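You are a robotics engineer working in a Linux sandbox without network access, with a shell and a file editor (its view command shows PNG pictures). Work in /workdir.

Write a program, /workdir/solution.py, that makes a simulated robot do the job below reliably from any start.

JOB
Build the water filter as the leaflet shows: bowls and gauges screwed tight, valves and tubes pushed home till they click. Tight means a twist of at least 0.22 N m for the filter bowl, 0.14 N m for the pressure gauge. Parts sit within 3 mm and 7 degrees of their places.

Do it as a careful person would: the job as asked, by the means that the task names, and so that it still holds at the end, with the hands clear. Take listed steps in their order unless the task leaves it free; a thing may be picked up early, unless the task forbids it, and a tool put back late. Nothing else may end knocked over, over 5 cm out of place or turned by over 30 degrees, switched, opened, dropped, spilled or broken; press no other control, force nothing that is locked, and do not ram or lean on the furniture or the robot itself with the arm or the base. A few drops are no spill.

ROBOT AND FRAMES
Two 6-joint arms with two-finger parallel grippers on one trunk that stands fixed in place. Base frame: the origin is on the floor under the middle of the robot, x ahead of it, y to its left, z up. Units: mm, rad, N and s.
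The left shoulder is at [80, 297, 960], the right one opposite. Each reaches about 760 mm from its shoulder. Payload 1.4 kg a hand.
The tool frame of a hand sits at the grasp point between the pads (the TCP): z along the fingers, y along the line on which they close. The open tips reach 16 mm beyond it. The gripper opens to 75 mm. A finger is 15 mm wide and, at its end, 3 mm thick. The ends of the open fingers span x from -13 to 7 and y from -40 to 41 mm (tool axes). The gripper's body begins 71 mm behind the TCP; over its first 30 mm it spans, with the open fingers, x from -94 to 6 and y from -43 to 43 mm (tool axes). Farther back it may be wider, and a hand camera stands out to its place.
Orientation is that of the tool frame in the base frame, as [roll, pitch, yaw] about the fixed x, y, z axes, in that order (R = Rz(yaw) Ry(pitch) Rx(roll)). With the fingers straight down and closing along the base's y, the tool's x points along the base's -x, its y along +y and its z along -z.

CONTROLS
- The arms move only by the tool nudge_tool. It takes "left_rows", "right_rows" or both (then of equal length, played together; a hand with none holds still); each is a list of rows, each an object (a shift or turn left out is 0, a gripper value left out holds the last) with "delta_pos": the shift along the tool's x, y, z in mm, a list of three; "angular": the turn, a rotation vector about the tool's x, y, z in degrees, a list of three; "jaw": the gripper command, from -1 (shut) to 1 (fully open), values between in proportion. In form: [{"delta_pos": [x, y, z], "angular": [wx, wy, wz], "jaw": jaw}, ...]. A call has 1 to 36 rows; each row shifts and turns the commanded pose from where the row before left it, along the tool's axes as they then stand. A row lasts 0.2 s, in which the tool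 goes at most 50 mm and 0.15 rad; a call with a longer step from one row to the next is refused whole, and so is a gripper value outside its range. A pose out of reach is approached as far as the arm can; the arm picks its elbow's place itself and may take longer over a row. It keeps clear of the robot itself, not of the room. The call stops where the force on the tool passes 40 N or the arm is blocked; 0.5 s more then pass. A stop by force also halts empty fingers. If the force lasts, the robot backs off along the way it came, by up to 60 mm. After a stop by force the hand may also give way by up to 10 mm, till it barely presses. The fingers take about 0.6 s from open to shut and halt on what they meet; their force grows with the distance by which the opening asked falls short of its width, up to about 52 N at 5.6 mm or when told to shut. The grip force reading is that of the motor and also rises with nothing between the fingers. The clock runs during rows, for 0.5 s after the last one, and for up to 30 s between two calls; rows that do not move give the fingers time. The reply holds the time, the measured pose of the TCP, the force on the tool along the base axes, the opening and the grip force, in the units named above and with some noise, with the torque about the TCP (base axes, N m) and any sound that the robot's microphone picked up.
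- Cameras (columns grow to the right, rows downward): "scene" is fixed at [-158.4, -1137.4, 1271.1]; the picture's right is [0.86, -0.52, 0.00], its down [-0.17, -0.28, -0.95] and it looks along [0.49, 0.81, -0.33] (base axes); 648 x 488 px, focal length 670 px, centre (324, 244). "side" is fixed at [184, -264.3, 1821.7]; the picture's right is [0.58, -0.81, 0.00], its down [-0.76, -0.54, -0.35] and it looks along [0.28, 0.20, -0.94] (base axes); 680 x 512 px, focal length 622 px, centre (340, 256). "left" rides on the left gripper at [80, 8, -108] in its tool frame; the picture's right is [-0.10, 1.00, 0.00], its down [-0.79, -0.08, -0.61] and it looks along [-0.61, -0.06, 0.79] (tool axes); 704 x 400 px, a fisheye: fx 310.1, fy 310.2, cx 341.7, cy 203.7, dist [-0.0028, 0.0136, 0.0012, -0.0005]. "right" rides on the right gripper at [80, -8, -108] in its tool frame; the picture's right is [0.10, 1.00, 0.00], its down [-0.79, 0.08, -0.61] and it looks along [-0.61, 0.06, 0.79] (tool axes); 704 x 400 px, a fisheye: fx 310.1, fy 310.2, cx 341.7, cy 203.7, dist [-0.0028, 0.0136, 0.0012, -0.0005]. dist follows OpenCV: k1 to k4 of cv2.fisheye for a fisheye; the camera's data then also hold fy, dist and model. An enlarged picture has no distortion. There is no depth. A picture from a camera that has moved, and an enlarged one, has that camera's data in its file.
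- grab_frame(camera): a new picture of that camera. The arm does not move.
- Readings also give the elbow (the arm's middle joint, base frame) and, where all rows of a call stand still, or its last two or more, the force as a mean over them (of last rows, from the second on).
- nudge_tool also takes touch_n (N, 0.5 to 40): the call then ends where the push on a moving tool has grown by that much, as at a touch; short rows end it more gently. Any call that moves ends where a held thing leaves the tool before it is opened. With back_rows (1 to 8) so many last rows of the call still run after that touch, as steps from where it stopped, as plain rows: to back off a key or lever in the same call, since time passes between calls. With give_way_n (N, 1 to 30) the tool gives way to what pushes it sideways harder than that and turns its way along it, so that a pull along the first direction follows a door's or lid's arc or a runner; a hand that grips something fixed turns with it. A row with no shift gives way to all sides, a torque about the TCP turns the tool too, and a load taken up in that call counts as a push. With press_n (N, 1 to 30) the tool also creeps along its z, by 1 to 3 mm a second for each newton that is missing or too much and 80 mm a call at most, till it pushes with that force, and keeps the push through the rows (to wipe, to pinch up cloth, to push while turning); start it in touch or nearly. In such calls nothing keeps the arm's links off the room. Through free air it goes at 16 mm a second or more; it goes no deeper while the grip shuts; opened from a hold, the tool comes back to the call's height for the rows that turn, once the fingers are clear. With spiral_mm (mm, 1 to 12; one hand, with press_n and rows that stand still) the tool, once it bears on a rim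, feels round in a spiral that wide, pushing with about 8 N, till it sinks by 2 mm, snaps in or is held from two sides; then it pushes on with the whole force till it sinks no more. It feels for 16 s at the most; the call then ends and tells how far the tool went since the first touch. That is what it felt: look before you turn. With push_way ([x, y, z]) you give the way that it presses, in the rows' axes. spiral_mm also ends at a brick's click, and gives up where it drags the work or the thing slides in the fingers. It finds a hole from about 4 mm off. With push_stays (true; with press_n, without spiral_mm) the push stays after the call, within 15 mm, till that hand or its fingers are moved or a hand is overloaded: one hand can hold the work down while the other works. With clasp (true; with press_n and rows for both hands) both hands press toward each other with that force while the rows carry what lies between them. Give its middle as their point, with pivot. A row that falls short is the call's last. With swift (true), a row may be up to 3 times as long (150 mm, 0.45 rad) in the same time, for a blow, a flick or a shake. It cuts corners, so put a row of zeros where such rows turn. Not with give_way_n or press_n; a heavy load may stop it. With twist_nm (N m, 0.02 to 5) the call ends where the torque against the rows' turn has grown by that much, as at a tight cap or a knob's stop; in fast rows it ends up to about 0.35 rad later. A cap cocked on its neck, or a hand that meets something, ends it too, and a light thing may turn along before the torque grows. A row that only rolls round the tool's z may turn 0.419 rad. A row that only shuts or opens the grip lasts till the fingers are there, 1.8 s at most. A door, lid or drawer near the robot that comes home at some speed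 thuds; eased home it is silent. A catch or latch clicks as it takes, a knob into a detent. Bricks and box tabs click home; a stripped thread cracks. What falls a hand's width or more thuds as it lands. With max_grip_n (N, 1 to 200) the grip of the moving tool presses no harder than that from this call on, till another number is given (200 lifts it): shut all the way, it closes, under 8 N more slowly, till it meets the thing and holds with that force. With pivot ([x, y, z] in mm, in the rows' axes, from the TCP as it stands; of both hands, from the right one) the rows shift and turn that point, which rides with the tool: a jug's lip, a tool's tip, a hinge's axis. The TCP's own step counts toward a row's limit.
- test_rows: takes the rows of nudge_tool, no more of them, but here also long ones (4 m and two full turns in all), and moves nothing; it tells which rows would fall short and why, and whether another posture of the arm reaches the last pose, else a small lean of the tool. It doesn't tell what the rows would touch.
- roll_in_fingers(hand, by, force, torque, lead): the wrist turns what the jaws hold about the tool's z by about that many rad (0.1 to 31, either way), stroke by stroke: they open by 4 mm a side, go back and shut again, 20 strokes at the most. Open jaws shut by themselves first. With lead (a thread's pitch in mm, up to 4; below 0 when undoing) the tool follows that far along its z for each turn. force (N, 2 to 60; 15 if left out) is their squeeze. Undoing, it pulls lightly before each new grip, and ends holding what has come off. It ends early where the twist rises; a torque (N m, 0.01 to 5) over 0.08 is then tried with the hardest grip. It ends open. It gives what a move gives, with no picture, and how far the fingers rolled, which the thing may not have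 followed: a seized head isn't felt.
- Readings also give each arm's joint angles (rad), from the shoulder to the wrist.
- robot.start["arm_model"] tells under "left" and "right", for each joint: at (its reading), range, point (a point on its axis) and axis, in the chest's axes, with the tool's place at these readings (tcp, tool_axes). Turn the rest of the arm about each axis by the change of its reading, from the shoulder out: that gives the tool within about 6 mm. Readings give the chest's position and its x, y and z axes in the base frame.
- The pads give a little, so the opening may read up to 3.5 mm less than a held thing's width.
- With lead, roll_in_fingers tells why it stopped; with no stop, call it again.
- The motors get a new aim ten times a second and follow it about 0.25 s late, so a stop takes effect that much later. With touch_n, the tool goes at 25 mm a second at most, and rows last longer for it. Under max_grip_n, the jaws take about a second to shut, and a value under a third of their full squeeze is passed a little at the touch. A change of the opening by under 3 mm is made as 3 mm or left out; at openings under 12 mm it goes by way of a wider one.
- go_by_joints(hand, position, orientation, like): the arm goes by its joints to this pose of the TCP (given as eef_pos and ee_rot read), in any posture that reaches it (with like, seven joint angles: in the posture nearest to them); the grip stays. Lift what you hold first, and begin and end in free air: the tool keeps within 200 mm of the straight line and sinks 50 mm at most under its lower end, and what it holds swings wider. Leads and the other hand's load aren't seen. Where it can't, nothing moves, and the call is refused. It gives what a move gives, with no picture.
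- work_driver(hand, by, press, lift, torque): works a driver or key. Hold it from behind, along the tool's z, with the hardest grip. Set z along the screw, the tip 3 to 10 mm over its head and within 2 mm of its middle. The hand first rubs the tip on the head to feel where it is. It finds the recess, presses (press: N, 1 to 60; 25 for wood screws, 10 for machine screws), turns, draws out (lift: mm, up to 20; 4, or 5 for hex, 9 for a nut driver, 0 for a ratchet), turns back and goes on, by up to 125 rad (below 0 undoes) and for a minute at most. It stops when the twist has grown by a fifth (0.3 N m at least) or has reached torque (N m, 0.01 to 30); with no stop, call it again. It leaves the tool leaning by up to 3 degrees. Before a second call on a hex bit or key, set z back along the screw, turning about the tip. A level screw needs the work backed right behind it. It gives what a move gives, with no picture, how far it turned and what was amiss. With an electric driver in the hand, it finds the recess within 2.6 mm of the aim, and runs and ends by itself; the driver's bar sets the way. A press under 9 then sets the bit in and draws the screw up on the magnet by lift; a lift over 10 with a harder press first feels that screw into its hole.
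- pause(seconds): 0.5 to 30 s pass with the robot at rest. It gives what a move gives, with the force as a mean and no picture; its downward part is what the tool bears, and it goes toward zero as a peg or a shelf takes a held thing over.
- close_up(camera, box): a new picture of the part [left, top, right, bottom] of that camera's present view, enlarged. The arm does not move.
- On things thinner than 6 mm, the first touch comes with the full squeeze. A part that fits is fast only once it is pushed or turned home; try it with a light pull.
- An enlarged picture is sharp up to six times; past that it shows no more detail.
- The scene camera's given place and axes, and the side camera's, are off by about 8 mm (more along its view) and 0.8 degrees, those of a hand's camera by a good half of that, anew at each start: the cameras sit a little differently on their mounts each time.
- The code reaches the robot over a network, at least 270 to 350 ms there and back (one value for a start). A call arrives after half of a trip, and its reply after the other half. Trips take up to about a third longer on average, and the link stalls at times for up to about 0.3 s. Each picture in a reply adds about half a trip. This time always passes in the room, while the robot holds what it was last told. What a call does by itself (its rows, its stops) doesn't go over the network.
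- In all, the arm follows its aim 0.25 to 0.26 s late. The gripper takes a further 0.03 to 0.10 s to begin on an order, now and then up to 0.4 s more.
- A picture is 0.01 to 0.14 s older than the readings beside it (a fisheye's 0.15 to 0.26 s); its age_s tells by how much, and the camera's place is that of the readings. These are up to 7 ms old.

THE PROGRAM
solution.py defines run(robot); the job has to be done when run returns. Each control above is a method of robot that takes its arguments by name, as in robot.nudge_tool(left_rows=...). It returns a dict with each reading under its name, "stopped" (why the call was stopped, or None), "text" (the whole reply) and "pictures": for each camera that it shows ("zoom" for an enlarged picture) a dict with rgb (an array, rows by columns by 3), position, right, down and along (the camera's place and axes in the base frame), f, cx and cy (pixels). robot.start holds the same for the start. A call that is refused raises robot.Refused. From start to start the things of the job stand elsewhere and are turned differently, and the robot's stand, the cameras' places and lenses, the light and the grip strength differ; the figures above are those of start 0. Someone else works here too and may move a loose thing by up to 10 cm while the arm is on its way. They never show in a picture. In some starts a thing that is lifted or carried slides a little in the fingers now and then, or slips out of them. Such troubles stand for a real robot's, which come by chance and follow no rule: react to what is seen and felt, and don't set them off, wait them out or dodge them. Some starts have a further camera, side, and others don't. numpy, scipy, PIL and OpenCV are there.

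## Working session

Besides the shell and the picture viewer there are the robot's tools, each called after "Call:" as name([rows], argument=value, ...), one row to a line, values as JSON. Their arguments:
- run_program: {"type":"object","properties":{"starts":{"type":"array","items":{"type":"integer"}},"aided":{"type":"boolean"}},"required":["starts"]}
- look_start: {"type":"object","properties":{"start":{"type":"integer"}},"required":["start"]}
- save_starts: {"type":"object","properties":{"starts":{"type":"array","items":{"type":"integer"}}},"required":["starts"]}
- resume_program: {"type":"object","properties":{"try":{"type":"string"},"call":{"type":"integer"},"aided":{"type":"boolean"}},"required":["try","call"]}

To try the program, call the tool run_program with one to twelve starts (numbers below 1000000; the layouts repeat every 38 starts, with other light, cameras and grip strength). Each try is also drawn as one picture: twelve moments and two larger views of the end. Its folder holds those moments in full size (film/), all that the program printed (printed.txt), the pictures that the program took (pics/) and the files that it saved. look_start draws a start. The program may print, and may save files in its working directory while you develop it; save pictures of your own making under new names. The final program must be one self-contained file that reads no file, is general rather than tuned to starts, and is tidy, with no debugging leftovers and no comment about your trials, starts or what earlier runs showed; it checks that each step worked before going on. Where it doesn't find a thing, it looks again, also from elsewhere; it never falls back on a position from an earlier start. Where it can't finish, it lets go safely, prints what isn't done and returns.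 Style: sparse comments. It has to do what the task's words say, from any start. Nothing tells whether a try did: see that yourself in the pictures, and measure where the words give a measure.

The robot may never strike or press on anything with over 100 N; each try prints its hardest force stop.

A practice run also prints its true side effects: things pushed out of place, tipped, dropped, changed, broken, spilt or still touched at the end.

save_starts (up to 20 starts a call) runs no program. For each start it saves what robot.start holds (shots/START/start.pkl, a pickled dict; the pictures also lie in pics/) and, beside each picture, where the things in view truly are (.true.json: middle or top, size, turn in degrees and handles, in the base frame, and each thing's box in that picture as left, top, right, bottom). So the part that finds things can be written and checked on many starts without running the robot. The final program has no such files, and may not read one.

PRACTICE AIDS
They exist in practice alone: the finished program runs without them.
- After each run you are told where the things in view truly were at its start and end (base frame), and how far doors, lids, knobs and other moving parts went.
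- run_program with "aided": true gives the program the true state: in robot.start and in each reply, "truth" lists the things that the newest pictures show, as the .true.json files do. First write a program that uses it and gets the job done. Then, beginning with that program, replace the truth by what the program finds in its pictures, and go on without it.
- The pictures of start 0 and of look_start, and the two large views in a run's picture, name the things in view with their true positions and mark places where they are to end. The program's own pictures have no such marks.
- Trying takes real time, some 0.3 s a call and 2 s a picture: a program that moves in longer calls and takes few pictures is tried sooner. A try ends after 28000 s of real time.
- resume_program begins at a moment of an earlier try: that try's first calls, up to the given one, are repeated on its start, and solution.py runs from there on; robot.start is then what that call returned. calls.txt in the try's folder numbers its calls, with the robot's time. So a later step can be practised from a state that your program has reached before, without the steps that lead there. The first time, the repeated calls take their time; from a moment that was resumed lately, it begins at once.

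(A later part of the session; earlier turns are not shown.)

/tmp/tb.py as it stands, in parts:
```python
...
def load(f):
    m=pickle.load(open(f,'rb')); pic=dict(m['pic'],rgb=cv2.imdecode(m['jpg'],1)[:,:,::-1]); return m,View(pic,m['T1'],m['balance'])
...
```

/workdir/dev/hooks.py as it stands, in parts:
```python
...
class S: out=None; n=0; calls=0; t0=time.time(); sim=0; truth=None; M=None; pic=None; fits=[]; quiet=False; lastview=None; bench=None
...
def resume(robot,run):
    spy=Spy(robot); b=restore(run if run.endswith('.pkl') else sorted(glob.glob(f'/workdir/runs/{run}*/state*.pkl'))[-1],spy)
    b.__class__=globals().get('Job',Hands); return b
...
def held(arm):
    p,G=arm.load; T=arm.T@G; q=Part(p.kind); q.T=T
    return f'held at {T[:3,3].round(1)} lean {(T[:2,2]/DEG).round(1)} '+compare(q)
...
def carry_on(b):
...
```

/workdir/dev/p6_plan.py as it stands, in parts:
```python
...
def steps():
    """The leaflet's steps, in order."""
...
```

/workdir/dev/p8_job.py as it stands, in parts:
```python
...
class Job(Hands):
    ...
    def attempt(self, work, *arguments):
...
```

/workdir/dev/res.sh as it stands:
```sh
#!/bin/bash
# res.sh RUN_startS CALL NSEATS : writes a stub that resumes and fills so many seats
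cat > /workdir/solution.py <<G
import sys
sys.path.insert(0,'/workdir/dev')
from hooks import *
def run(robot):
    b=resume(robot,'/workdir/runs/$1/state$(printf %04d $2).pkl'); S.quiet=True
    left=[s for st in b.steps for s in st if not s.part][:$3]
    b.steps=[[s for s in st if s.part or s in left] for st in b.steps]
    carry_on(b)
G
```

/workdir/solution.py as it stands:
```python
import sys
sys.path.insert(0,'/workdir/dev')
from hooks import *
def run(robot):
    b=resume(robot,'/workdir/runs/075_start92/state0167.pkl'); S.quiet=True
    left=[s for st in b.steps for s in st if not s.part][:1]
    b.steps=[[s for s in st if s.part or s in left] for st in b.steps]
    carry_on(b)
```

```bash
cd /workdir; cut -c1-200 runs/076_start92/log.txt; cut -c1-260 runs/076_start92/trace.txt | tail -28; dev/res.sh 075_start92 70 1
```

```text
[ 174   223s] check gasket False [ -6.7   2.9  12.3 -15.4 -25.9  -0. ] TRUE [ 0. 85. 46.] yaw -17.0 tilt 30 want [ 8.5 80.  33. ]
[ 174   224s] plan gasket at [ 1. 84. 45.] c32.8 left h3 t25 337 seat 0.7s
[ 176   227s]    see polishing cartridge True (array([-102.7,  190.5,   45.2]), 'err [1.3 0.5 3.2] yaw 51/-78.0 tilt 0.3/0')
[ 176   227s]    see carbon cartridge False 
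[ 176   227s]    see gasket True (array([ 1.8, 85.1, 44.6]), 'err [ 1.8  0.1 -1.4] yaw 149/-17.0 tilt 30.1/30')
[ 176   227s] plan gasket at [ 2. 85. 45.] c31.0 left h3 t30 337 seat 0.7s
[ 179   232s]    see gasket True (array([ 0.8, 85.6, 45. ]), 'err [ 0.8  0.6 -1. ] yaw 150/-17.0 tilt 30.3/30')
[ 180   233s]    see gasket True (array([ 0.9, 85.5, 44.9]), 'err [ 0.9  0.5 -1.1] yaw 150/-17.0 tilt 30.3/30')
[ 185   240s]    grip F [-2.3  1.3  2.6] M [0.   0.02 0.  ] gap 55.4 grip 6.1
[ 187   242s]    grip F [-6.   2.7  2.9] M [-0.02 -0.14  0.01] gap 55.0 grip 22.6
[ 189   248s]    peck [ 0.5  0.4  0.1  0.3 -0.5  0.3] el 0.61 F [-3.3  3.   5.3] M [ 0.1   0.13 -0.03] gap 55.0 grip 22.5
[ 191   251s]    see_held 0.9770992366412213 held at [15.6 77.4 53.5] lean [0.8 0.1] err [ 0.7 -0.6  0.5] yaw 6/-12.0 tilt 0.9/1
[ 191   251s]    ironed held at [15.6 77.4 53.5] lean [0.8 0.1] err [ 0.7 -0.6  0.5] yaw 6/-12.0 tilt 0.9/1 F [ 4.5 -2.6 -2.3] M [-0.02 -0.11  0.01] gap 55.0 grip 22.2
[ 193   254s]    see_held 0.96 held at [ 7.2 81.1 49.7] lean [-0.5  0.4] err [ 1.2  0.1 -0.3] yaw 141/-12.0 tilt 0.7/1
[ 194   257s]    peck [-0.2  0.2  0.9 -0.1  0.2  0.2] el 0.71 F [ 1.8 -1.   1.6] M [0.06 0.07 0.01] gap 55.0 grip 25.5
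[ 196   260s]    see_held 0.9252336448598131 held at [ 9.7 79.5 43.1] lean [-0.1  0. ] err [ 0.7 -0.5 -0.9] yaw 158/-12.0 tilt 0.1/0
[ 196   260s] entered gasket 11 calls
[ 197   262s]    lower to 7.0 got [0.2 0.1 4.2] F [-0.5  1.1 -0.3] M [-0.06  0.02 -0.04] gap 55.0 grip 26.1
[ 201   266s] check gasket True [0. 0. 0. 0. 0. 0.] TRUE [ 9. 80. 33.] yaw -12.0 tilt 0 want [ 8.5 80.  33. ]
[ 203   270s] LEFT []
169 l follow<travel<face 11 at [-44.   88.2 158.4] moved [ -4.2 -40.7 -11.3  20.7 -15.9 -42.8] short [ 3.5 -0.6  0.3  0.3 -0.9 -0.4] F [ 1.6 -1.4  1. ] M [-0.02  0.08  0.02] gap 69.1 grip 0.0 room 25.0 q [-0.55  0.94  0.82  0.89 -0.09 -1.14]
171 l follow<travel<face 9 at [-47.6  93.6 126.2] moved [ -3.6   5.5 -31.8   0.8  -2.9  35.7] short [ 1.2 -0.4  0.5 -0.1 -0.6  0.7] F [ 5.6 -3.4  1.2] M [ 0.02  0.09 -0.05] gap 69.1 grip 0.0 room 25.0 q [-0.61  1.06  0.74  0.87  0.26 -0.54]
173 l follow<travel<face 8 at [-36.4 171.6 173. ] moved [ 11.2  78.1  46.9 -13.1  10.9 -18.6] short [-2.1 -0.5  4.  -0.6  0.  -1. ] F [ 1.4 -1.1 -2.9] M [-0.04 -0.1   0.09] gap 69.1 grip 0.1 room 25.0 q [-0.35  0.94  0.72  1.07 -0.26 -0.96]
175 l follow<travel<face 7 at [-53.6  81.2 158. ] moved [-17.7 -91.9 -14.7  13.7 -12.7  -7.8] short [ 3.8  0.3  0.8  0.1 -0.9 -0. ] F [-0.8  0.9 -0.2] M [-0.01  0.12  0.  ] gap 69.1 grip 0.1 room 25.0 q [-0.61  0.95  0.82  0.88  0.08 -0.97]
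177 l follow<travel<come_to 16 at [-44.  104.8  77.2] moved [  9.9  23.9 -80.5 -54.9  -6.2  48.6] short [ 0.5  1.3 -4.1 -0.1 -0.1  0.8] F [ 0.  -0.2  1.9] M [ 0.06  0.12 -0.06] gap 69.1 grip 0.0 room 13.9 q [-0.48  0.76  1.81 -0.52  0.02  0.07]
178 l hop<settle<come_to 10 at [-41.8 107.7  76.3] moved [ 8.5 -2.9 -1.9 -0.4 -0.6  0. ] short [ 0.4 -2.3  0.1 -0.4  0.2  0.1] F [-5.3  3.4  2.4] M [ 0.01  0.05 -0.06] gap 69.1 grip 0.1 room 13.7 q [-0.47  0.77  1.82 -0.53  0.02  0.07]
181 l follow<line<settle 7 at [-15.8  97.9  57.1] moved [ 26.4  -9.8 -18.2   0.7  -0.4   0.8] short [-1.7 -0.1 -2.5  0.7  0.4 -0.4] F [-5.4  2.9  3.7] M [-0.09 -0.03 -0.01] gap 69.1 grip 0.1 room 6.6 q [-0.47  0.9   1.66 -0.5   0.04  0.06]
182 l hop<settle<reach_in 11 at [-18.9  95.8  55.9] moved [ 6.1 -2.4 -4.7  0.2  0.   0.1] short [ 0.2 -0.3 -1.2  0.5  0.2 -0.2] F [-4.9  3.5  3.3] M [-0.07 -0.01 -0.03] gap 69.1 grip 0.1 room 6.9 q [-0.48  0.89  1.66 -0.5   0.04  0.06]
183 l follow<line<settle 4 at [-6.7 89.3 51.2] moved [12.2 -6.5 -4.7 -0.2 -0.2 -0.1] short [-2.  -0.7 -3.6 -0.2  0.8 -0.5] F [-6.4  3.3  3.4] M [ 0.   -0.1   0.02] gap 69.1 grip 0.1 room 0.6 q [-0.48  0.94  1.58 -0.47  0.04  0.06]
184 l grip<take<place 1 at [-7.  88.4 50.7] moved [-0.3 -1.  -0.5 -0.2  0.1 -0.2] short [-1.3  0.6 -2.4  0.1  0.6 -0.1] F [-1.5  1.7  1.5] M [-0.01 -0.05 -0.01] gap 55.4 grip 7.5 room 0.0 q [-0.48  0.95  1.58 -0.48  0.03  0.06]
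185 l grip<take<place 2 at [-7.  88.4 50.7] moved [0. 0. 0. 0. 0. 0.] short [-1.5  0.1 -2.3  0.1  0.6 -0.2] F [-2.3  1.3  2.6] M [0.   0.02 0.  ] gap 55.4 grip 6.1 room 0.0 q [-0.48  0.95  1.58 -0.48  0.03  0.06]
186 l grip<poise<enter 1 at [-7.  88.1 50.6] moved [-0.  -0.3 -0.1 -0.1  0.  -0.2] short [-2.2 -1.  -2.2  0.1  0.6 -0.2] F [-3.5  1.3  1.9] M [ 0.02  0.   -0.01] gap 55.0 grip 22.7 room 0.2 q [-0.48  0.95  1.58 -0.48  0.03  0.06]
187 l grip<poise<enter 2 at [-6.9 88.1 50.6] moved [ 0.1 -0.  -0.  -0.   0.  -0. ] short [-1.9 -0.3 -2.2  0.1  0.6 -0.1] F [-6.   2.7  2.9] M [-0.02 -0.14  0.01] gap 55.0 grip 22.6 room 0.2 q [-0.48  0.95  1.58 -0.47  0.03  0.06]
188 l follow<line<settle 20 at [ 5.  81.7 68.5] moved [11.9 -6.4 17.9 11.4 21.5  8. ] short [-2.3  1.7 -1.4  0.   0.5  0.6] F [-10.1   6.6   0.4] M [-0.06 -0.03 -0.05] gap 55.0 grip 22.3 room 6.3 q [-0.51  1.22  0.68  0.6   0.15  0.17]
189 l hop<level_ring<<genexpr> 9 at [10.  79.1 59.1] moved [ 0.4  0.4 -9.8  0.2 -0.4  0.3] short [ 1.  -0.4 -1.7 -0.4  0.2  0.4] F [-3.3  3.   5.3] M [ 0.1   0.13 -0.03] gap 55.0 grip 22.5 room 6.4 q [-0.51  1.27  0.61  0.61  0.16  0.17]
190 l follow<line<level_ring 4 at [ 9.8 78.8 64.6] moved [-0.1 -0.3  5.6  0.1  0.1 -0. ] short [-0.9  0.9  3.1  0.   0.1  0. ] F [ 4.5 -2.6 -2.3] M [-0.02 -0.11  0.01] gap 55.0 grip 22.2 room 6.6 q [-0.51  1.27  0.58  0.64  0.16  0.17]
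192 l hop<settle<align 7 at [ 1.2 82.3 62.1] moved [-1.2  0.7 -6.   0.2  0.2  0.1] short [ 2.5 -1.5  2.2 -0.4 -0.6 -0.1] F [ 6.1 -3.8 -0.4] M [ 0.01  0.12 -0.02] gap 55.0 grip 23.0 room 6.2 q [-0.51  1.18  0.77  0.53  0.16  0.17]
194 l hop<enter<fit_gasket 11 at [ 2.3 81.7 52.6] moved [ -0.2   0.2 -14.2   0.    0.1   0. ] short [ 1.  -1.5 -1.8 -0.3 -0.4 -0.2] F [ 1.8 -1.   1.6] M [0.06 0.07 0.01] gap 55.0 grip 25.5 room 5.2 q [-0.51  1.23  0.71  0.56  0.16  0.17]
195 l relax<enter<fit_gasket 2 at [ 3.3 81.2 55.3] moved [ 1.  -0.5  2.6 -0.1 -0.2  0.1] short [-1.   0.6 -2.7  0.   0.2 -0.1] F [-11.7   6.5   1.3] M [-0.02 -0.05  0.04] gap 55.0 grip 25.1 room 6.6 q [-0.51  1.23  0.7   0.57  0.16  0.17]
197 l follow<line<lower 5 at [ 2.5 81.7 47.3] moved [-1.   0.6 -8.9 -0.1 -0.2 -0. ] short [ 1.3 -0.8  3.2 -0.1 -0.2  0.1] F [-0.5  1.1 -0.3] M [-0.06  0.02 -0.04] gap 55.0 grip 26.1 room 0.0 q [-0.51  1.22  0.74  0.52  0.16  0.17]
198 l relax<let_go<fit_gasket 2 at [ 2.9 80.8 47.6] moved [ 0.4 -0.8  0.3 -0.2 -0.3 -0.1] short [-0.4  0.9 -0.3  0.2  0.3  0.1] F [-9.   6.8  1. ] M [-0.01 -0.03  0.04] gap 55.0 grip 26.5 room 0.3 q [-0.51  1.22  0.75  0.51  0.16  0.17]
199 l relax<let_go<fit_gasket 2 at [ 2.4 81.1 47.2] moved [-0.5  0.3 -0.4 -0.  -0.1  0. ] short [ 0.5 -0.3  0.4  0.   0.1 -0.1] F [ 8.4 -5.4  2.4] M [-0.09  0.16 -0.06] gap 69.1 grip 0.0 room -0.3 q [-0.51  1.21  0.77  0.5   0.16  0.17]
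200 l follow<line<let_go 8 at [-27.4  89.2  82.6] moved [-29.8   8.1  35.4   0.3   0.9  -0.1] short [ 4.  -1.5  5.  -0.6 -1.5  0.8] F [10.  -5.1 -1.5] M [ 0.    0.11 -0.05] gap 69.1 grip 0.2 room 25.0 q [-0.52  1.01  1.02  0.47  0.17  0.18]
202 l follow<travel<park 24 at [-381.7  520.4  362.2] moved [-354.4  431.1  280.1   -4.8    8.3   59. ] short [-0.1 -2.7 -0.8 -0.2  0.6 -0.5] F [2.  1.5 3.6] M [0.04 0.   0.02] gap 69.1 grip 0.0 room 25.0 q [ 0.76 -0.3   1.6   1.35 -0.01 -0.01]
203 r follow<travel<park 2 at [-390.5 -411.2  378.3] moved [ 0.2  0.  -0.2  0.3  0.  -0.4] short [ 2.  -2.3  0.9 -0.6 -0.4 -0.4] F [-3.2  0.3 -3.5] M [0.02 0.04 0.02] gap 68.5 grip 0.1 room 25.0 q [-0.75 -0.3   1.6   1.36  0.   -0.  ]
```

Call:
resume_program(try="075_start92", call=70, aided=true)

```text
start 92: the program ran to its end; ended at 608 s after 171 calls; force stops 0; side effects: none; picture: runs/077_start92/film.png
truly, at the start (base frame, mm): bowl gasket middle [465.0, 23.0, 755.0], turned -90.0 degrees; sediment cartridge middle [420.0, 276.0, 782.0], turned 48.0 degrees; bowl gasket middle [465.0, -65.0, 755.0], turned -90.0 degrees; carbon cartridge middle [578.0, 177.0, 782.0], turned -56.0 degrees; bowl gasket middle [465.0, -153.0, 755.0], turned -90.0 degrees; polishing cartridge middle [511.0, 125.0, 782.0], turned -78.0 degrees; filter bowl middle [458.0, -315.0, 767.0], turned 91.0 degrees; filter bowl middle [796.0, -370.0, 767.0], turned -174.0 degrees; filter bowl middle [588.0, -345.0, 767.0], turned -75.0 degrees; pressure gauge middle [526.0, 285.0, 757.0], turned 42.0 degrees; inlet valve middle [683.0, 262.0, 751.0], turned 161.0 degrees; inlet tube middle [542.0, -430.0, 781.0], turned -90.0 degrees; pressure gauge middle [550.0, 377.0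, 757.0], turned 37.0 degrees; outlet valve middle [543.0, -545.0, 751.0], turned 111.0 degrees; outlet tube middle [598.0, -430.0, 781.0], turned -90.0 degrees
truly, at the end (base frame, mm): bowl gasket middle [624.0, 15.0, 773.0], turned -36.0 degrees; sediment cartridge middle [420.0, 276.0, 782.0], turned 48.0 degrees; bowl gasket middle [457.0, -72.0, 755.0], turned -91.0 degrees; carbon cartridge middle [578.0, 177.0, 782.0], turned -56.0 degrees; bowl gasket middle [465.0, -153.0, 755.0], turned -90.0 degrees; polishing cartridge middle [511.0, 125.0, 782.0], turned -78.0 degrees; filter bowl middle [458.0, -315.0, 767.0], turned 91.0 degrees; filter bowl middle [796.0, -370.0, 767.0], turned -174.0 degrees; filter bowl middle [588.0, -345.0, 767.0], turned -75.0 degrees; pressure gauge middle [526.0, 285.0, 757.0], turned 42.0 degrees; inlet valve middle [683.0, 262.0, 751.0], turned 161.0 degrees; inlet tube middle [542.0, -430.0, 781.0], turned -90.0 degrees; pressure gauge middle [550.0, 377.0, 757.0], turned 37.0 degrees; outlet valve middle [543.0, -545.0, 751.0], turned 111.0 degrees; outlet tube middle [598.0, -430.0, 781.0], turned -90.0 degrees
Trying again: the gasket slipped out of the fingers.
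Trying again: the gasket is not as it was.
```

```bash
cd /workdir; cut -c1-200 runs/077_start92/log.txt | head -120
```

```text
[  70    74s] plan gasket at [-150.   -1.   15.] c15.2 left h3 t40 278 seat 0.6s
[  72    80s]    see gasket True (array([-150.1,  -90.4,   15.2]), 'err [-0.1 -2.4  0.2] yaw 83/-90.0 tilt 0.3/0')
[  72    80s]    see gasket True (array([-150.2,   -1.5,   15.1]), 'err [-0.2 -1.5  0.1] yaw 97/-90.0 tilt 0.2/0')
[  72    81s] plan gasket at [-150.   -2.   15.] c15.2 left h3 t40 278 seat 0.6s
[  74    86s]    see gasket True (array([-149.4,   -1.2,   15.5]), 'err [ 0.6 -1.2  0.5] yaw 61/-90.0 tilt 0.6/0')
[  76    88s]    see gasket True (array([-149.6,   -1.3,   15.5]), 'err [ 0.4 -1.3  0.5] yaw 61/-90.0 tilt 0.6/0')
[  80    94s]    NUDGED bowl gasket [-189.    8.   23.] by [-1. -2. -1.] yaw -2.0 tilt 46
[  81    96s]    NUDGED bowl gasket [-190.    6.   22.] by [ 2.  2. -5.] yaw -11.0 tilt 31
[  83   101s]    NUDGED bowl gasket [-187.    9.   14.] by [-2. -4.  0.] yaw 1.0 tilt 23
[  84   103s]    NUDGED bowl gasket [-189.    5.   14.] by [ 0.  0. -2.] yaw -1.0 tilt 20
[  85   109s]    NUDGED bowl gasket [-189.    5.   12.] by [-1. -6.  0.] yaw 2.0 tilt 19
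[  86   110s]    grip F [-3.6  2.8  4.7] M [-0.05  0.12 -0.06] gap 42.9 grip 6.6
[  87   112s]    NUDGED bowl gasket [-190.   -1.   12.] by [ 3. -3.  1.] yaw 2.0 tilt 22
[  88   115s] TROUBLE Trouble the gasket slipped out of the fingers
[  89   116s]    NUDGED bowl gasket [-187.   -4.   13.] by [28. -3.  5.] yaw -17.0 tilt 22
[  90   117s]    NUDGED bowl gasket [-159.   -7.   18.] by [-28.   3.  -5.] yaw 17.0 tilt 22
[  90   117s]    NUDGED bowl gasket [-187.   -4.   13.] by [28. -3.  5.] yaw -17.0 tilt 22
[  91   118s]    NUDGED bowl gasket [-159.   -7.   18.] by [-28.   3.  -5.] yaw 17.0 tilt 22
[  91   118s]    NUDGED bowl gasket [-187.   -4.   13.] by [28. -3.  5.] yaw -17.0 tilt 22
[  92   120s]    NUDGED bowl gasket [-159.   -7.   18.] by [-28.   3.  -5.] yaw 17.0 tilt 22
[  92   120s]    NUDGED bowl gasket [-187.   -4.   13.] by [28. -3.  5.] yaw -17.0 tilt 22
[  93   121s]    NUDGED bowl gasket [-159.   -7.   18.] by [-28.   3.  -5.] yaw 17.0 tilt 22
[  93   121s]    NUDGED bowl gasket [-187.   -4.   13.] by [28. -3.  5.] yaw -17.0 tilt 22
[  94   124s]    NUDGED bowl gasket [-159.   -7.   18.] by [-28.   3.  -5.] yaw 17.0 tilt 22
[  94   124s]    NUDGED bowl gasket [-187.   -4.   13.] by [28. -3.  5.] yaw -17.0 tilt 22
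[  95   125s]    NUDGED bowl gasket [-159.   -7.   18.] by [-28.   3.  -5.] yaw 17.0 tilt 22
[  95   125s]    NUDGED bowl gasket [-187.   -4.   13.] by [28. -3.  5.] yaw -17.0 tilt 22
[  96   126s]    NUDGED bowl gasket [-159.   -7.   18.] by [-28.   3.  -5.] yaw 17.0 tilt 22
[  96   126s]    NUDGED bowl gasket [-187.   -4.   13.] by [28. -3.  5.] yaw -17.0 tilt 22
[  97   127s]    NUDGED bowl gasket [-159.   -7.   18.] by [-28.   3.  -5.] yaw 17.0 tilt 22
[  97   127s]    NUDGED bowl gasket [-187.   -4.   13.] by [28. -3.  5.] yaw -17.0 tilt 22
[  97   127s] check gasket False None TRUE [-159.   -7.   18.] yaw -91.0 tilt 22 want [ 8.5 80.  33. ]
[  98   129s]    NUDGED bowl gasket [-159.   -7.   18.] by [-28.   3.  -5.] yaw 17.0 tilt 22
[  98   129s]    NUDGED bowl gasket [-187.   -4.   13.] by [28. -3.  5.] yaw -17.0 tilt 22
[  99   130s]    NUDGED bowl gasket [-159.   -7.   18.] by [-28.   3.  -5.] yaw 17.0 tilt 22
[  99   130s]    NUDGED bowl gasket [-187.   -4.   13.] by [28. -3.  5.] yaw -17.0 tilt 22
[ 100   131s]    NUDGED bowl gasket [-159.   -7.   18.] by [-28.   3.  -5.] yaw 17.0 tilt 22
[ 100   131s]    NUDGED bowl gasket [-187.   -4.   13.] by [28. -3.  5.] yaw -17.0 tilt 22
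[ 100   131s]    see gasket True (array([-186.3,   -4.3,   12.8]), 'err [ 0.7 -0.3 -0.2] yaw 179/-74.0 tilt 20.6/22')
[ 124   174s]    see gasket False 
[ 125   175s]    see gasket True (array([-158.4,   -6.8,   14.8]), 'err [ 0.6  0.2 -3.2] yaw -146/-91.0 tilt 0.1/22')
[ 125   175s] plan gasket at [-158.   -7.   15.] c37.8 left h11 t40 15 seat 0.6s
[ 128   182s]    see gasket False 
[ 128   182s]    see gasket True (array([-186.8,   -5.2,   12.9]), 'err [ 0.2 -1.2 -0.1] yaw 179/-74.0 tilt 20.6/22')
[ 128   182s]    see gasket True (array([-157.2,  -10.6,   15. ]), 'err [ 1.8 -3.6 -3. ] yaw -171/-91.0 tilt 0.2/22')
[ 128   183s] plan gasket at [-157.  -11.   15.] c38.5 left h11 t40 15 seat 0.5s
[ 130   186s]    see gasket False 
[ 130   186s] TROUBLE Trouble the gasket is not as it was
[ 201   327s]    see gasket False 
[ 213   352s] plan gasket at [-187.   -5.   13.] c37.5 left h11 t40 308 seat 0.5s
[ 215   356s]    see gasket True (array([-149. ,  -88.6,   15.4]), 'err [ 1.  -0.6  0.4] yaw 83/-90.0 tilt 0.5/0')
[ 215   356s]    see gasket True (array([-186.3,   -4.4,   13.2]), 'err [ 0.7 -0.4  0.2] yaw 179/-74.0 tilt 20.5/22')
[ 215   357s] plan gasket at [-186.   -4.   13.] c37.4 left h11 t40 308 seat 0.4s
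[ 217   362s]    see gasket True (array([-187.2,   -4.2,   13.1]), 'err [-0.2 -0.2  0.1] yaw 180/-74.0 tilt 21.3/22')
[ 218   363s]    see gasket True (array([-187.1,   -4.3,   13.2]), 'err [-0.1 -0.3  0.2] yaw -180/-74.0 tilt 21.4/22')
[ 224   375s]    grip F [-2.1 -0.1  2.6] M [0.07 0.05 0.04] gap 32.0 grip 5.5
[ 230   393s]    grip F [-0.1  0.6  2.8] M [0.06 0.07 0.04] gap 55.0 grip 20.8
[ 231   394s]    see_held 0.9774436090225563 held at [ 8.2 81.5 57.8] lean [-1.8 -0.3] err [ 1.1 -0.5 -1.2] yaw -170/-36.0 tilt 1.9/2
[ 232   398s]    peck [ 0.2  0.1  1.2  0.2 -0.3 -0.2] el 0.86 F [-0.8  0.8  2. ] M [0.07 0.04 0.01] gap 55.0 grip 20.8
[ 234   400s]    see_held 0.9811320754716981 held at [ 9.6 80.5 41.7] lean [-0.7 -0.3] err [ 1.6 -0.5 -1.3] yaw -157/-36.0 tilt 0.7/1
[ 234   400s] entered gasket 8 calls
[ 235   403s]    lower to 7.0 got [0.9 0.5 5.1] F [ 5.5 -3.1  0. ] M [ 0.05  0.08 -0.03] gap 55.0 grip 20.8
[ 239   407s] check gasket True [0. 0. 0. 0. 0. 0.] TRUE [ 9. 80. 33.] yaw -36.0 tilt 0 want [ 8.5 80.  33. ]
[ 241   411s] LEFT []
```

```bash
cd /workdir; cat > solution.py <<'G'
import sys
sys.path.insert(0,'/workdir/dev')
from hooks import *
def run(robot):
    b=resume(robot,'/workdir/runs/075_start92/state0070.pkl'); S.quiet=True
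    arm=b.arms[0]; seat=b.steps[0][0]; H=b.held(arm); S.active=arm.load[0]
    goal=seat.T@rz(np.arctan2(H[1,0],H[0,0]))
    b.steps=[[seat]]
    b.attempt(b.fit_gasket,arm,seat,goal)
    carry_on(b)
G
```

```text
(no output)
```

Call:
resume_program(try="075_start92", call=70, aided=true)

```text
start 92: the program ran to its end; ended at 177 s after 16 calls; force stops 0; side effects: none; picture: runs/078_start92/film.png
truly, at the start (base frame, mm): bowl gasket middle [465.0, 23.0, 755.0], turned -90.0 degrees; sediment cartridge middle [420.0, 276.0, 782.0], turned 48.0 degrees; bowl gasket middle [465.0, -65.0, 755.0], turned -90.0 degrees; carbon cartridge middle [578.0, 177.0, 782.0], turned -56.0 degrees; bowl gasket middle [465.0, -153.0, 755.0], turned -90.0 degrees; polishing cartridge middle [511.0, 125.0, 782.0], turned -78.0 degrees; filter bowl middle [458.0, -315.0, 767.0], turned 91.0 degrees; filter bowl middle [796.0, -370.0, 767.0], turned -174.0 degrees; filter bowl middle [588.0, -345.0, 767.0], turned -75.0 degrees; pressure gauge middle [526.0, 285.0, 757.0], turned 42.0 degrees; inlet valve middle [683.0, 262.0, 751.0], turned 161.0 degrees; inlet tube middle [542.0, -430.0, 781.0], turned -90.0 degrees; pressure gauge middle [550.0, 377.0, 757.0], turned 37.0 degrees; outlet valve middle [543.0, -545.0, 751.0], turned 111.0 degrees; outlet tube middle [598.0, -430.0, 781.0], turned -90.0 degrees
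truly, at the end (base frame, mm): bowl gasket middle [623.0, 15.0, 773.0], turned -16.0 degrees; sediment cartridge middle [420.0, 276.0, 782.0], turned 48.0 degrees; bowl gasket middle [465.0, -65.0, 755.0], turned -90.0 degrees; carbon cartridge middle [578.0, 177.0, 782.0], turned -56.0 degrees; bowl gasket middle [465.0, -153.0, 755.0], turned -90.0 degrees; polishing cartridge middle [511.0, 125.0, 782.0], turned -78.0 degrees; filter bowl middle [458.0, -315.0, 767.0], turned 91.0 degrees; filter bowl middle [796.0, -370.0, 767.0], turned -174.0 degrees; filter bowl middle [588.0, -345.0, 767.0], turned -75.0 degrees; pressure gauge middle [526.0, 285.0, 757.0], turned 42.0 degrees; inlet valve middle [683.0, 262.0, 751.0], turned 161.0 degrees; inlet tube middle [542.0, -430.0, 781.0], turned -90.0 degrees; pressure gauge middle [550.0, 377.0, 757.0], turned 37.0 degrees; outlet valve middle [543.0, -545.0, 751.0], turned 111.0 degrees; outlet tube middle [598.0, -430.0, 781.0], turned -90.0 degrees
```

```bash
cd /workdir; cut -c1-200 runs/078_start92/log.txt; for s in 88 89 90 91 93 94 95 96 97 228 229; do echo "== $s"; grep -n "TROUBLE\|NUDGED\|STOP\|TEXT" runs/075_start$s/log.txt | grep -v "heard: snap" | cut -c1-170 | head -14; done
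```

```text
[  74    13s]    grip F [-6.1  4.9  1.5] M [-0.03  0.07 -0.04] gap 55.0 grip 20.8
[  75    14s]    see_held 0.9274193548387096 held at [ 8.9 80.9 58.4] lean [-0.3 -0.5] err [ 1.9 -1.1 -1.6] yaw -120/-15.0 tilt 0.6/1
[  76    17s]    peck [ 0.7 -0.   1.9  0.3 -0.7 -0.2] el 0.95 F [-1.  -0.6  2.4] M [0.01 0.08 0.01] gap 55.0 grip 20.7
[  78    20s]    see_held 0.8910891089108911 held at [ 9.4 79.7 42.2] lean [-0.7 -0.2] err [ 1.4 -1.3 -0.8] yaw -166/-15.0 tilt 0.8/1
[  78    20s] entered gasket 8 calls
[  79    22s]    lower to 7.0 got [ 1.1 -0.4  6.7] F [ 4.9 -3.3  2.5] M [-0.01  0.12 -0.02] gap 55.0 grip 20.9
[  83    29s] check gasket True [0. 0. 0. 0. 0. 0.] TRUE [ 8. 80. 33.] yaw -16.0 tilt 0 want [ 8.5 80.  33. ]
[  84    30s] check gasket True [0. 0. 0. 0. 0. 0.] TRUE [ 8. 80. 33.] yaw -16.0 tilt 0 want [ 8.5 80.  33. ]
[  86    35s] LEFT []
== 88
== 89
126:[ 231   507s] TROUBLE Trouble the bowl is not as it was
181:[ 389   846s]    NUDGED filter bowl [-12.  12. 222.] by [ 19. -13.   7.] yaw -77.0 tilt 2
== 90
165:[ 339   747s]    STOP nudge_tool stopped in row 6 (right hand): the held thing left the tool; the commanded pose is now the measured one
166:[ 339   747s] TROUBLE Trouble the bowl slipped out of the fingers
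167:[ 341   749s]    NUDGED filter bowl [-226. -234.   27.] by [-2. -1.  0.] yaw 11.0 tilt 91
441:[1061  2346s]    NUDGED outlet valve [ 102. -325.   11.] by [-1. -2.  0.] yaw 0.0 tilt 90
== 91
248:[ 541  1194s]    NUDGED filter bowl [  5. -72. 225.] by [ -3. -14.  -1.] yaw 16.0 tilt 1
282:[ 645  1408s]    STOP nudge_tool stopped in row 16 (right hand): the held thing left the tool; the commanded pose is now the measured one
284:[ 647  1411s] TROUBLE Trouble the hand was stopped while turning the bowl
432:[1116  2394s]    NUDGED inlet valve [-152.  200.   15.] by [ 1.  2. -1.] yaw 2.0 tilt 90
433:[1117  2395s]    NUDGED inlet valve [-151.  202.   14.] by [0. 0. 0.] yaw -2.0 tilt 90
434:[1118  2396s]    NUDGED inlet valve [-151.  202.   14.] by [ 6.  3. -3.] yaw 5.0 tilt 90
== 93
146:[ 261   582s]    NUDGED sediment cartridge [ 9. 80. 92.] by [-2.  0.  0.] yaw 0.0 tilt 0
204:[ 395   877s]    NUDGED carbon cartridge [ 9.  0. 92.] by [-2.  0.  0.] yaw 1.0 tilt 0
490:[1195  2612s]    NUDGED outlet valve [ 113. -251.   11.] by [-2.  2.  1.] yaw 0.0 tilt 90
492:[1199  2624s]    NUDGED outlet valve [ -17. -251.   11.] by [3. 2. 2.] yaw 2.0 tilt 89
493:[1201  2627s]    NUDGED outlet valve [ -14. -249.   13.] by [ 0.  1. -2.] yaw -2.0 tilt 90
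505:[1217  2665s] TROUBLE Trouble the outlet valve has slid in the fingers
581:[1325  2982s]    STOP nudge_tool stopped in row 11 (right hand): the arm was blocked; the commanded pose is now the measured one
583:[1326  2985s]    STOP nudge_tool stopped in row 10 (right hand): the arm was blocked; the commanded pose is now the measured one
== 94
397:[1014  2263s]    NUDGED inlet valve [130. 322.  11.] by [-2.  1.  0.] yaw 4.0 tilt 90
399:[1019  2278s]    NUDGED inlet valve [  4. 396.  11.] by [0. 1. 2.] yaw 0.0 tilt 90
400:[1020  2279s]    NUDGED inlet valve [  4. 397.  13.] by [ 0.  1. -2.] yaw 0.0 tilt 90
451:[1105  2533s]    NUDGED outlet valve [-200. -409.   11.] by [-1. -1.  0.] yaw -2.0 tilt 90
453:[1109  2545s]    NUDGED outlet valve [-102. -482.   16.] by [ 0.  0. -4.] yaw -1.0 tilt 90
== 95
28:[  71   164s]    STOP nudge_tool stopped in row 6 (left hand): the held thing left the tool; the commanded pose is now the measured one
29:[  71   165s] TROUBLE Trouble the gasket slipped out of the fingers
264:[ 552  1194s] TROUBLE Trouble the bowl has slid in the fingers
== 96
72:[ 155   346s] TROUBLE Trouble the hand is held back
75:[ 163   368s] TROUBLE Trouble no sediment cartridge can be taken
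84:[ 174   400s] TROUBLE Trouble the carbon cartridge is not as it was
347:[ 866  1949s] TROUBLE Trouble the gauge is not as it was
478:[1191  2762s]    STOP nudge_tool stopped in row 7 (right hand): the held thing left the tool; the commanded pose is now the measured one
479:[1191  2762s] TROUBLE Trouble the outlet valve slipped out of the fingers
== 97
90:[ 183   412s] TROUBLE Trouble the place is out of reach
538:[1322  3044s] TROUBLE Trouble the outlet valve is not as it was
545:[1338  3110s]    NUDGED outlet valve [  74. -270.   11.] by [ 5. -3.  3.] yaw -1.0 tilt 90
546:[1340  3112s]    NUDGED outlet valve [  79. -273.   14.] by [-1.  0. -3.] yaw 1.0 tilt 90
554:[1353  3173s]    NUDGED outlet valve [  78. -273.   11.] by [-2.  2.  0.] yaw 0.0 tilt 90
556:[1355  3176s]    NUDGED outlet valve [  76. -271.   11.] by [0. 0. 2.] yaw 0.0 tilt 90
557:[1356  3178s]    NUDGED outlet valve [  76. -271.   13.] by [-12.   1.  -1.] yaw 0.0 tilt 90
569:[1378  3231s]    STOP nudge_tool stopped in row 23 (right hand): the held thing left the tool; the commanded pose is now the measured one
570:[1378  3231s] TROUBLE Trouble the outlet valve slipped out of the fingers
634:[1473  3486s]    STOP nudge_tool stopped in row 14 (right hand): the arm was blocked; the commanded pose is now the measured one
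636:[1474  3491s]    STOP nudge_tool stopped in row 12 (right hand): the arm was blocked; the commanded pose is now the measured one
== 228
260:[ 588  1324s]    NUDGED bowl gasket [ 8.  0. 33.] by [0. 0. 0.] yaw -2.0 tilt 0
310:[ 735  1644s]    STOP nudge_tool stopped in row 17 (right hand): the held thing left the tool; the commanded pose is now the measured one
312:[ 737  1647s] TROUBLE Trouble the hand was stopped while turning the bowl
== 229
229:[ 517  1149s]    NUDGED bowl gasket [ 8.  1. 33.] by [0. 0. 0.] yaw -2.0 tilt 0
237:[ 526  1165s] TROUBLE Trouble the bowl is not as it was
287:[ 666  1499s]    NUDGED bowl gasket [  8. -81.  33.] by [0. 1. 0.] yaw -2.0 tilt 0
298:[ 698  1602s]    NUDGED bowl gasket [  8. -80.  33.] by [0. 0. 0.] yaw -2.0 tilt 0
519:[1292  2866s] TROUBLE Trouble the hand is held back
```

```bash
cd /workdir; cat dev/g.sh dev/tr.sh; dev/g.sh 075_start93 1310 1345 . 190; dev/tr.sh 075_start93 1320 1330; dev/g.sh 075_start97 1465 1480 . 190;  dev/tr.sh 075_start97 1470 1477
```

```text
#!/bin/bash
# g.sh RUN_startS from to [regex] [width]
awk -v a=$2 -v b=$3 '{n=substr($0,2,4)+0} n>=a && n<=b' /workdir/runs/$1/log.txt | grep -v "TEXT \['stops so\|route" | grep -E "${4:-.}" | sed 's/held at//; s/yaw [-0-9./]* //; s/M \[[^]]*\]//; s/array//; s/ *[0-9]*s\]/]/; s/  */ /g; s/; the commanded pose.*//' | cut -c1-${5:-150}
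#!/bin/bash
awk -v a=$2 -v b=$3 '$1>=a && $1<=b' /workdir/runs/$1/trace.txt | sed 's/  */ /g; s/\[ /[/g; s/ q \[.*//; s/M \[[^]]*\]//' | cut -c1-210
[1311] see_held 0.8765432098765432 [ -73.2 -367.1 32.1] lean [ 1.1 -0.7] err [ 1.6 -1.5 0.6] tilt 1.3/0
[1311] see_held 0.8765432098765432 [ -73.7 -366.7 32.2] lean [ 1.6 -1.1] err [ 1.4 -1.4 0.7] tilt 2.0/0
[1315] see_held 0.8904109589041096 [-32.1 147.7 112.2] lean [-0.7 -0.2] err [ 0.5 0.5 -0.4] tilt 0.7/1
[1315] see_held 0.8933333333333333 [-31.7 148.1 112.1] lean [-1. -0.7] err [ 0.6 0.7 -0.4] tilt 1.2/1
[1317] see_held 0.9655172413793104 [-31.1 147.4 88.2] lean [-0.7 -0. ] err [1.4 0.4 0.7] tilt 0.7/1
[1318] peck [ 0.6 0.2 0.6 -0.2 -0.2 0. ] el 0.96 F [-3.3 -2.4 2.5] gap 11.4 grip 59.0
[1320] see_held 0.9767441860465116 [-32. 148.6 74.5] lean [-0.2 0.4] err [ 0.9 0.9 -0. ] tilt 0.4/1
[1320] entered inlet tube 7 calls
[1321] lower to 1.0 got [0.7 0.4 1.7] F [-0.1 0. 2.8] gap 11.4 grip 59.1
[1322] push 6 z 66.0 F [-5.3 -6.6 1.8] gap 11.4 grip 59.1
[1323] push 12 z 65.6 F [-7.8 -8.4 1.1] gap 11.4 grip 59.0
[1324] push 17 z 65.9 F [-2.3 -2.1 2.7] gap 11.4 grip 58.9
[1325] STOP nudge_tool stopped in row 11 (right hand): the arm was blocked
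[1325] push 22 z 61.9 F [-10. -12.3 9.4] gap 11.4 grip 59.0
[1326] STOP nudge_tool stopped in row 10 (right hand): the arm was blocked
[1326] TEXT ['heard: snap'] {'heard': 'snap', 'stops so far': 2}
[1326] push 27 z 59.2 F [-8. -9.8 9.3] gap 11.4 grip 58.8
[1330] check inlet tube True [0. 0. 0. 0. 0. 0.] TRUE [-33. 148. 102.] tilt 0 want [-32.7 148. 101.5]
[1330] plan outlet tube at [ -16. -367. 41.] c3.5 right h48 t30 0 seat 0.9s
[1332] see outlet tube True (([ -15.6, -365.8, 41.3]), 'err [ 1.4 -0.8 0.3] tilt 0.8/0')
[1332] plan outlet tube at [ -16. -366. 41.] c3.5 right h48 t30 0 seat 1.2s
[1335] see outlet tube True (([ -16. , -364.6, 41.4]), 'err [1. 0.4 0.4] tilt 0.2/0')
[1336] see outlet tube True (([ -16.1, -364.6, 41.4]), 'err [0.9 0.4 0.4] tilt 0.1/0')
[1340] grip F [-3.2 -0.6 2.9] gap 11.4 grip 58.6
[1342] see_held 0.7640449438202247 [ -15. -364.8 30.5] lean [-0.9 0.1] err [ 1.4 -0.7 0. ] tilt 1.0/0
[1342] see_held 0.7204301075268817 [ -12.9 -364.6 29.2] lean [-5.7 -0.3] err [ 0.4 -0.8 -1.5] tilt 5.7/0
[1344] see_held 0.7386363636363636 [ -29.9 -149.4 112.8] lean [-0.4 -0.4] err [0.8 0.3 0.3] tilt 0.6/1
[1344] see_held 0.6739130434782609 [ -27.7 -149.4 111.2] lean [-4.7 -0.5] err [ 0.2 0.3 -1.4] tilt 4.8/1
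1321 r follow<line<lower 6 at [-34.7 146.1 126.9] moved [-0.1 -0.3 -8.8 0.1 -0.1 -0. ] short [0.2 -0.3 -1. 0.2 -0.1 -0.1] F [-0.1 0. 2.8]  gap 11.4 grip 59.1 room 23.0
1322 r push<fit_plug<place 12 at [-34.5 146.3 127.2] moved [0.2 0.2 0.3 0.1 -0.1 0. ] short [-0.4 -0. -0.3 -0.1 0. -0. ] F [-5.3 -6.6 1.8]  gap 11.4 grip 59.1 room 22.9
1323 r push<fit_plug<place 16 at [-34.8 146.1 126.8] moved [-0.2 -0.1 -0.4 0.1 -0.1 -0.1] short [1. -0.6 0. -0.1 0.1 -0. ] F [-7.8 -8.4 1.1]  gap 11.4 grip 59.0 room 23.0
1324 r push<fit_plug<place 18 at [-34.6 146.1 127.1] moved [0.2 -0. 0.3 -0.1 0.1 -0.1] short [0.1 -0.3 -0.1 0.1 -0.1 0.1] F [-2.3 -2.1 2.7]  gap 11.4 grip 58.9 room 23.0
1325 r push<fit_plug<place 22 at [-35.8 146. 123.1] moved [-1.3 -0.1 -4. -0. 0.1 0.2] short [2.4 -0.8 4.2 0. -0.1 -0.4] F [-10. -12.3 9.4]  gap 11.4 grip 59.0 room 22.6
1326 r push<fit_plug<place 26 at [-36.6 145.5 120.3] moved [-0.7 -0.6 -2.8 0.3 -0.2 0.1] short [0.4 0.7 2.4 -0.3 0.2 -0.1] F [-8. -9.8 9.3]  gap 11.4 grip 58.8 room 22.6
1327 r relax<let_go<fit_plug 2 at [-35.6 146.6 122.4] moved [1. 1.1 2. 0.2 -0.2 0. ] short [-0.9 -1.1 -1.8 -0.2 0.2 -0. ] F [-9.9 -10.9 9.2]  gap 11.4 grip 59.1 room 22.1
1328 r relax<let_go<fit_plug 2 at [-39.2 142.1 104.6] moved [-3.6 -4.5 -17.8 -2.2 1.9 0. ] short [3.2 4.8 17.7 2.2 -1.8 0. ] F [-6.3 -8.3 1. ]  gap 25.3 grip 0.0 room 10.4
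1329 r follow<line<let_go 9 at [-71.2 108.5 115.3] moved [-32. -33.6 10.7 -0.8 0.7 0.1] short [2.4 1.7 9.1 1.3 -0.9 -0.6] F [5.2 6.4 -2.6]  gap 25.3 grip 0.1 room 25.0
[1465] peck [ 1.3 1.5 1.8 -0. -0.4 0. ] el 1.09 F [-0.6 -0.2 3.6] gap 11.6 grip 53.5
[1467] see_held 0.9210526315789473 [-30.8 149.8 75.5] lean [-0.5 0.1] err [ 1.8 0.8 -0. ] tilt 0.5/1
[1467] entered inlet tube 6 calls
[1468] lower to 1.0 got [2. 1.5 2.1] F [3.9 3.9 3. ] gap 11.6 grip 53.3
[1469] push 6 z 66.3 F [1.4 0.7 0.2] gap 11.6 grip 52.8
[1470] push 12 z 66.8 F [-2.1 -1.1 0.9] gap 11.6 grip 53.3
[1471] push 17 z 66.8 F [-7.1 -7.3 -0.4] gap 11.6 grip 53.3
[1472] push 22 z 66.1 F [-1.2 -1.9 0.5] gap 11.6 grip 52.9
[1473] STOP nudge_tool stopped in row 14 (right hand): the arm was blocked
[1473] push 27 z 60.7 F [-9.7 -8.4 11.3] gap 11.6 grip 53.1
[1474] STOP nudge_tool stopped in row 12 (right hand): the arm was blocked
[1474] TEXT ['heard: snap'] {'heard': 'snap', 'stops so far': 2}
[1474] push 32 z 58.5 F [-11.3 -10.2 15.2] gap 11.6 grip 53.0
[1478] check inlet tube True [0. 0. 0. 0. 0. 0.] TRUE [-33. 148. 102.] tilt 0 want [-32.7 148. 101.5]
[1478] plan outlet tube at [ -16. -367. 42.] c3.0 right h48 t20 0 seat 0.7s
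[1480] see outlet tube True (([ -16.2, -365.4, 41.4]), 'err [ 0.8 -0.4 0.4] tilt 0.3/0')
[1480] plan outlet tube at [ -16. -365. 41.] c3.0 right h48 t20 0 seat 0.7s
1470 r push<fit_plug<place 16 at [-33.5 147.7 116.2] moved [0.3 -0. 0.4 -0.1 0.1 -0.1] short [-0.2 -0.1 -0.4 0.1 -0.1 0.1] F [-2.1 -1.1 0.9]  gap 11.6 grip 53.3 room 18.8
1471 r push<fit_plug<place 18 at [-33.6 147.8 116.2] moved [-0.2 0.1 0.1 0. 0. 0.1] short [-0. -0. -0.2 -0. -0. -0.1] F [-7.1 -7.3 -0.4]  gap 11.6 grip 53.3 room 18.8
1472 r push<fit_plug<place 22 at [-33.8 147.7 115.5] moved [-0.1 -0.2 -0.7 -0.2 0.2 -0. ] short [-0.4 0.7 0.8 0.2 -0.2 0.1] F [-1.2 -1.9 0.5]  gap 11.6 grip 52.9 room 18.1
1473 r push<fit_plug<place 26 at [-35.3 147.2 110.2] moved [-1.5 -0.5 -5.4 -0.1 0.4 0.2] short [1.5 0.8 5.5 0.1 -0.4 -0.2] F [-9.7 -8.4 11.3]  gap 11.6 grip 53.1 room 12.7
1474 r push<fit_plug<place 28 at [-35.5 147.1 107.9] moved [-0.2 -0.1 -2.3 0.2 -0.2 -0.1] short [1.1 -1. 1.9 -0.3 0.2 -0.1] F [-11.3 -10.2 15.2]  gap 11.6 grip 53.0 room 10.5
1475 r relax<let_go<fit_plug 2 at [-34.7 147.6 109.1] moved [0.8 0.4 1.2 0.1 -0.1 -0.1] short [-0.9 -0.3 -0.9 -0. 0.1 0.1] F [-9.8 -9.1 15.1]  gap 11.6 grip 52.9 room 11.6
1476 r relax<let_go<fit_plug 2 at [-38.2 144.8 95.3] moved [-3.5 -2.8 -13.8 -1.1 1.2 0.1] short [3.7 2.6 13.9 1.1 -1.3 -0.2] F [2. 1.9 3.1]  gap 25.9 grip 1.4 room -0.2
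1477 r follow<line<let_go 8 at [-72.3 124.7 115.2] moved [-34.1 -20.1 20. -0.9 1.4 0.5] short [5.3 2.6 13.3 1.4 -1.7 -1.2] F [6.8 6.1 -1.1]  gap 25.6 grip 0.0 room 25.0
```

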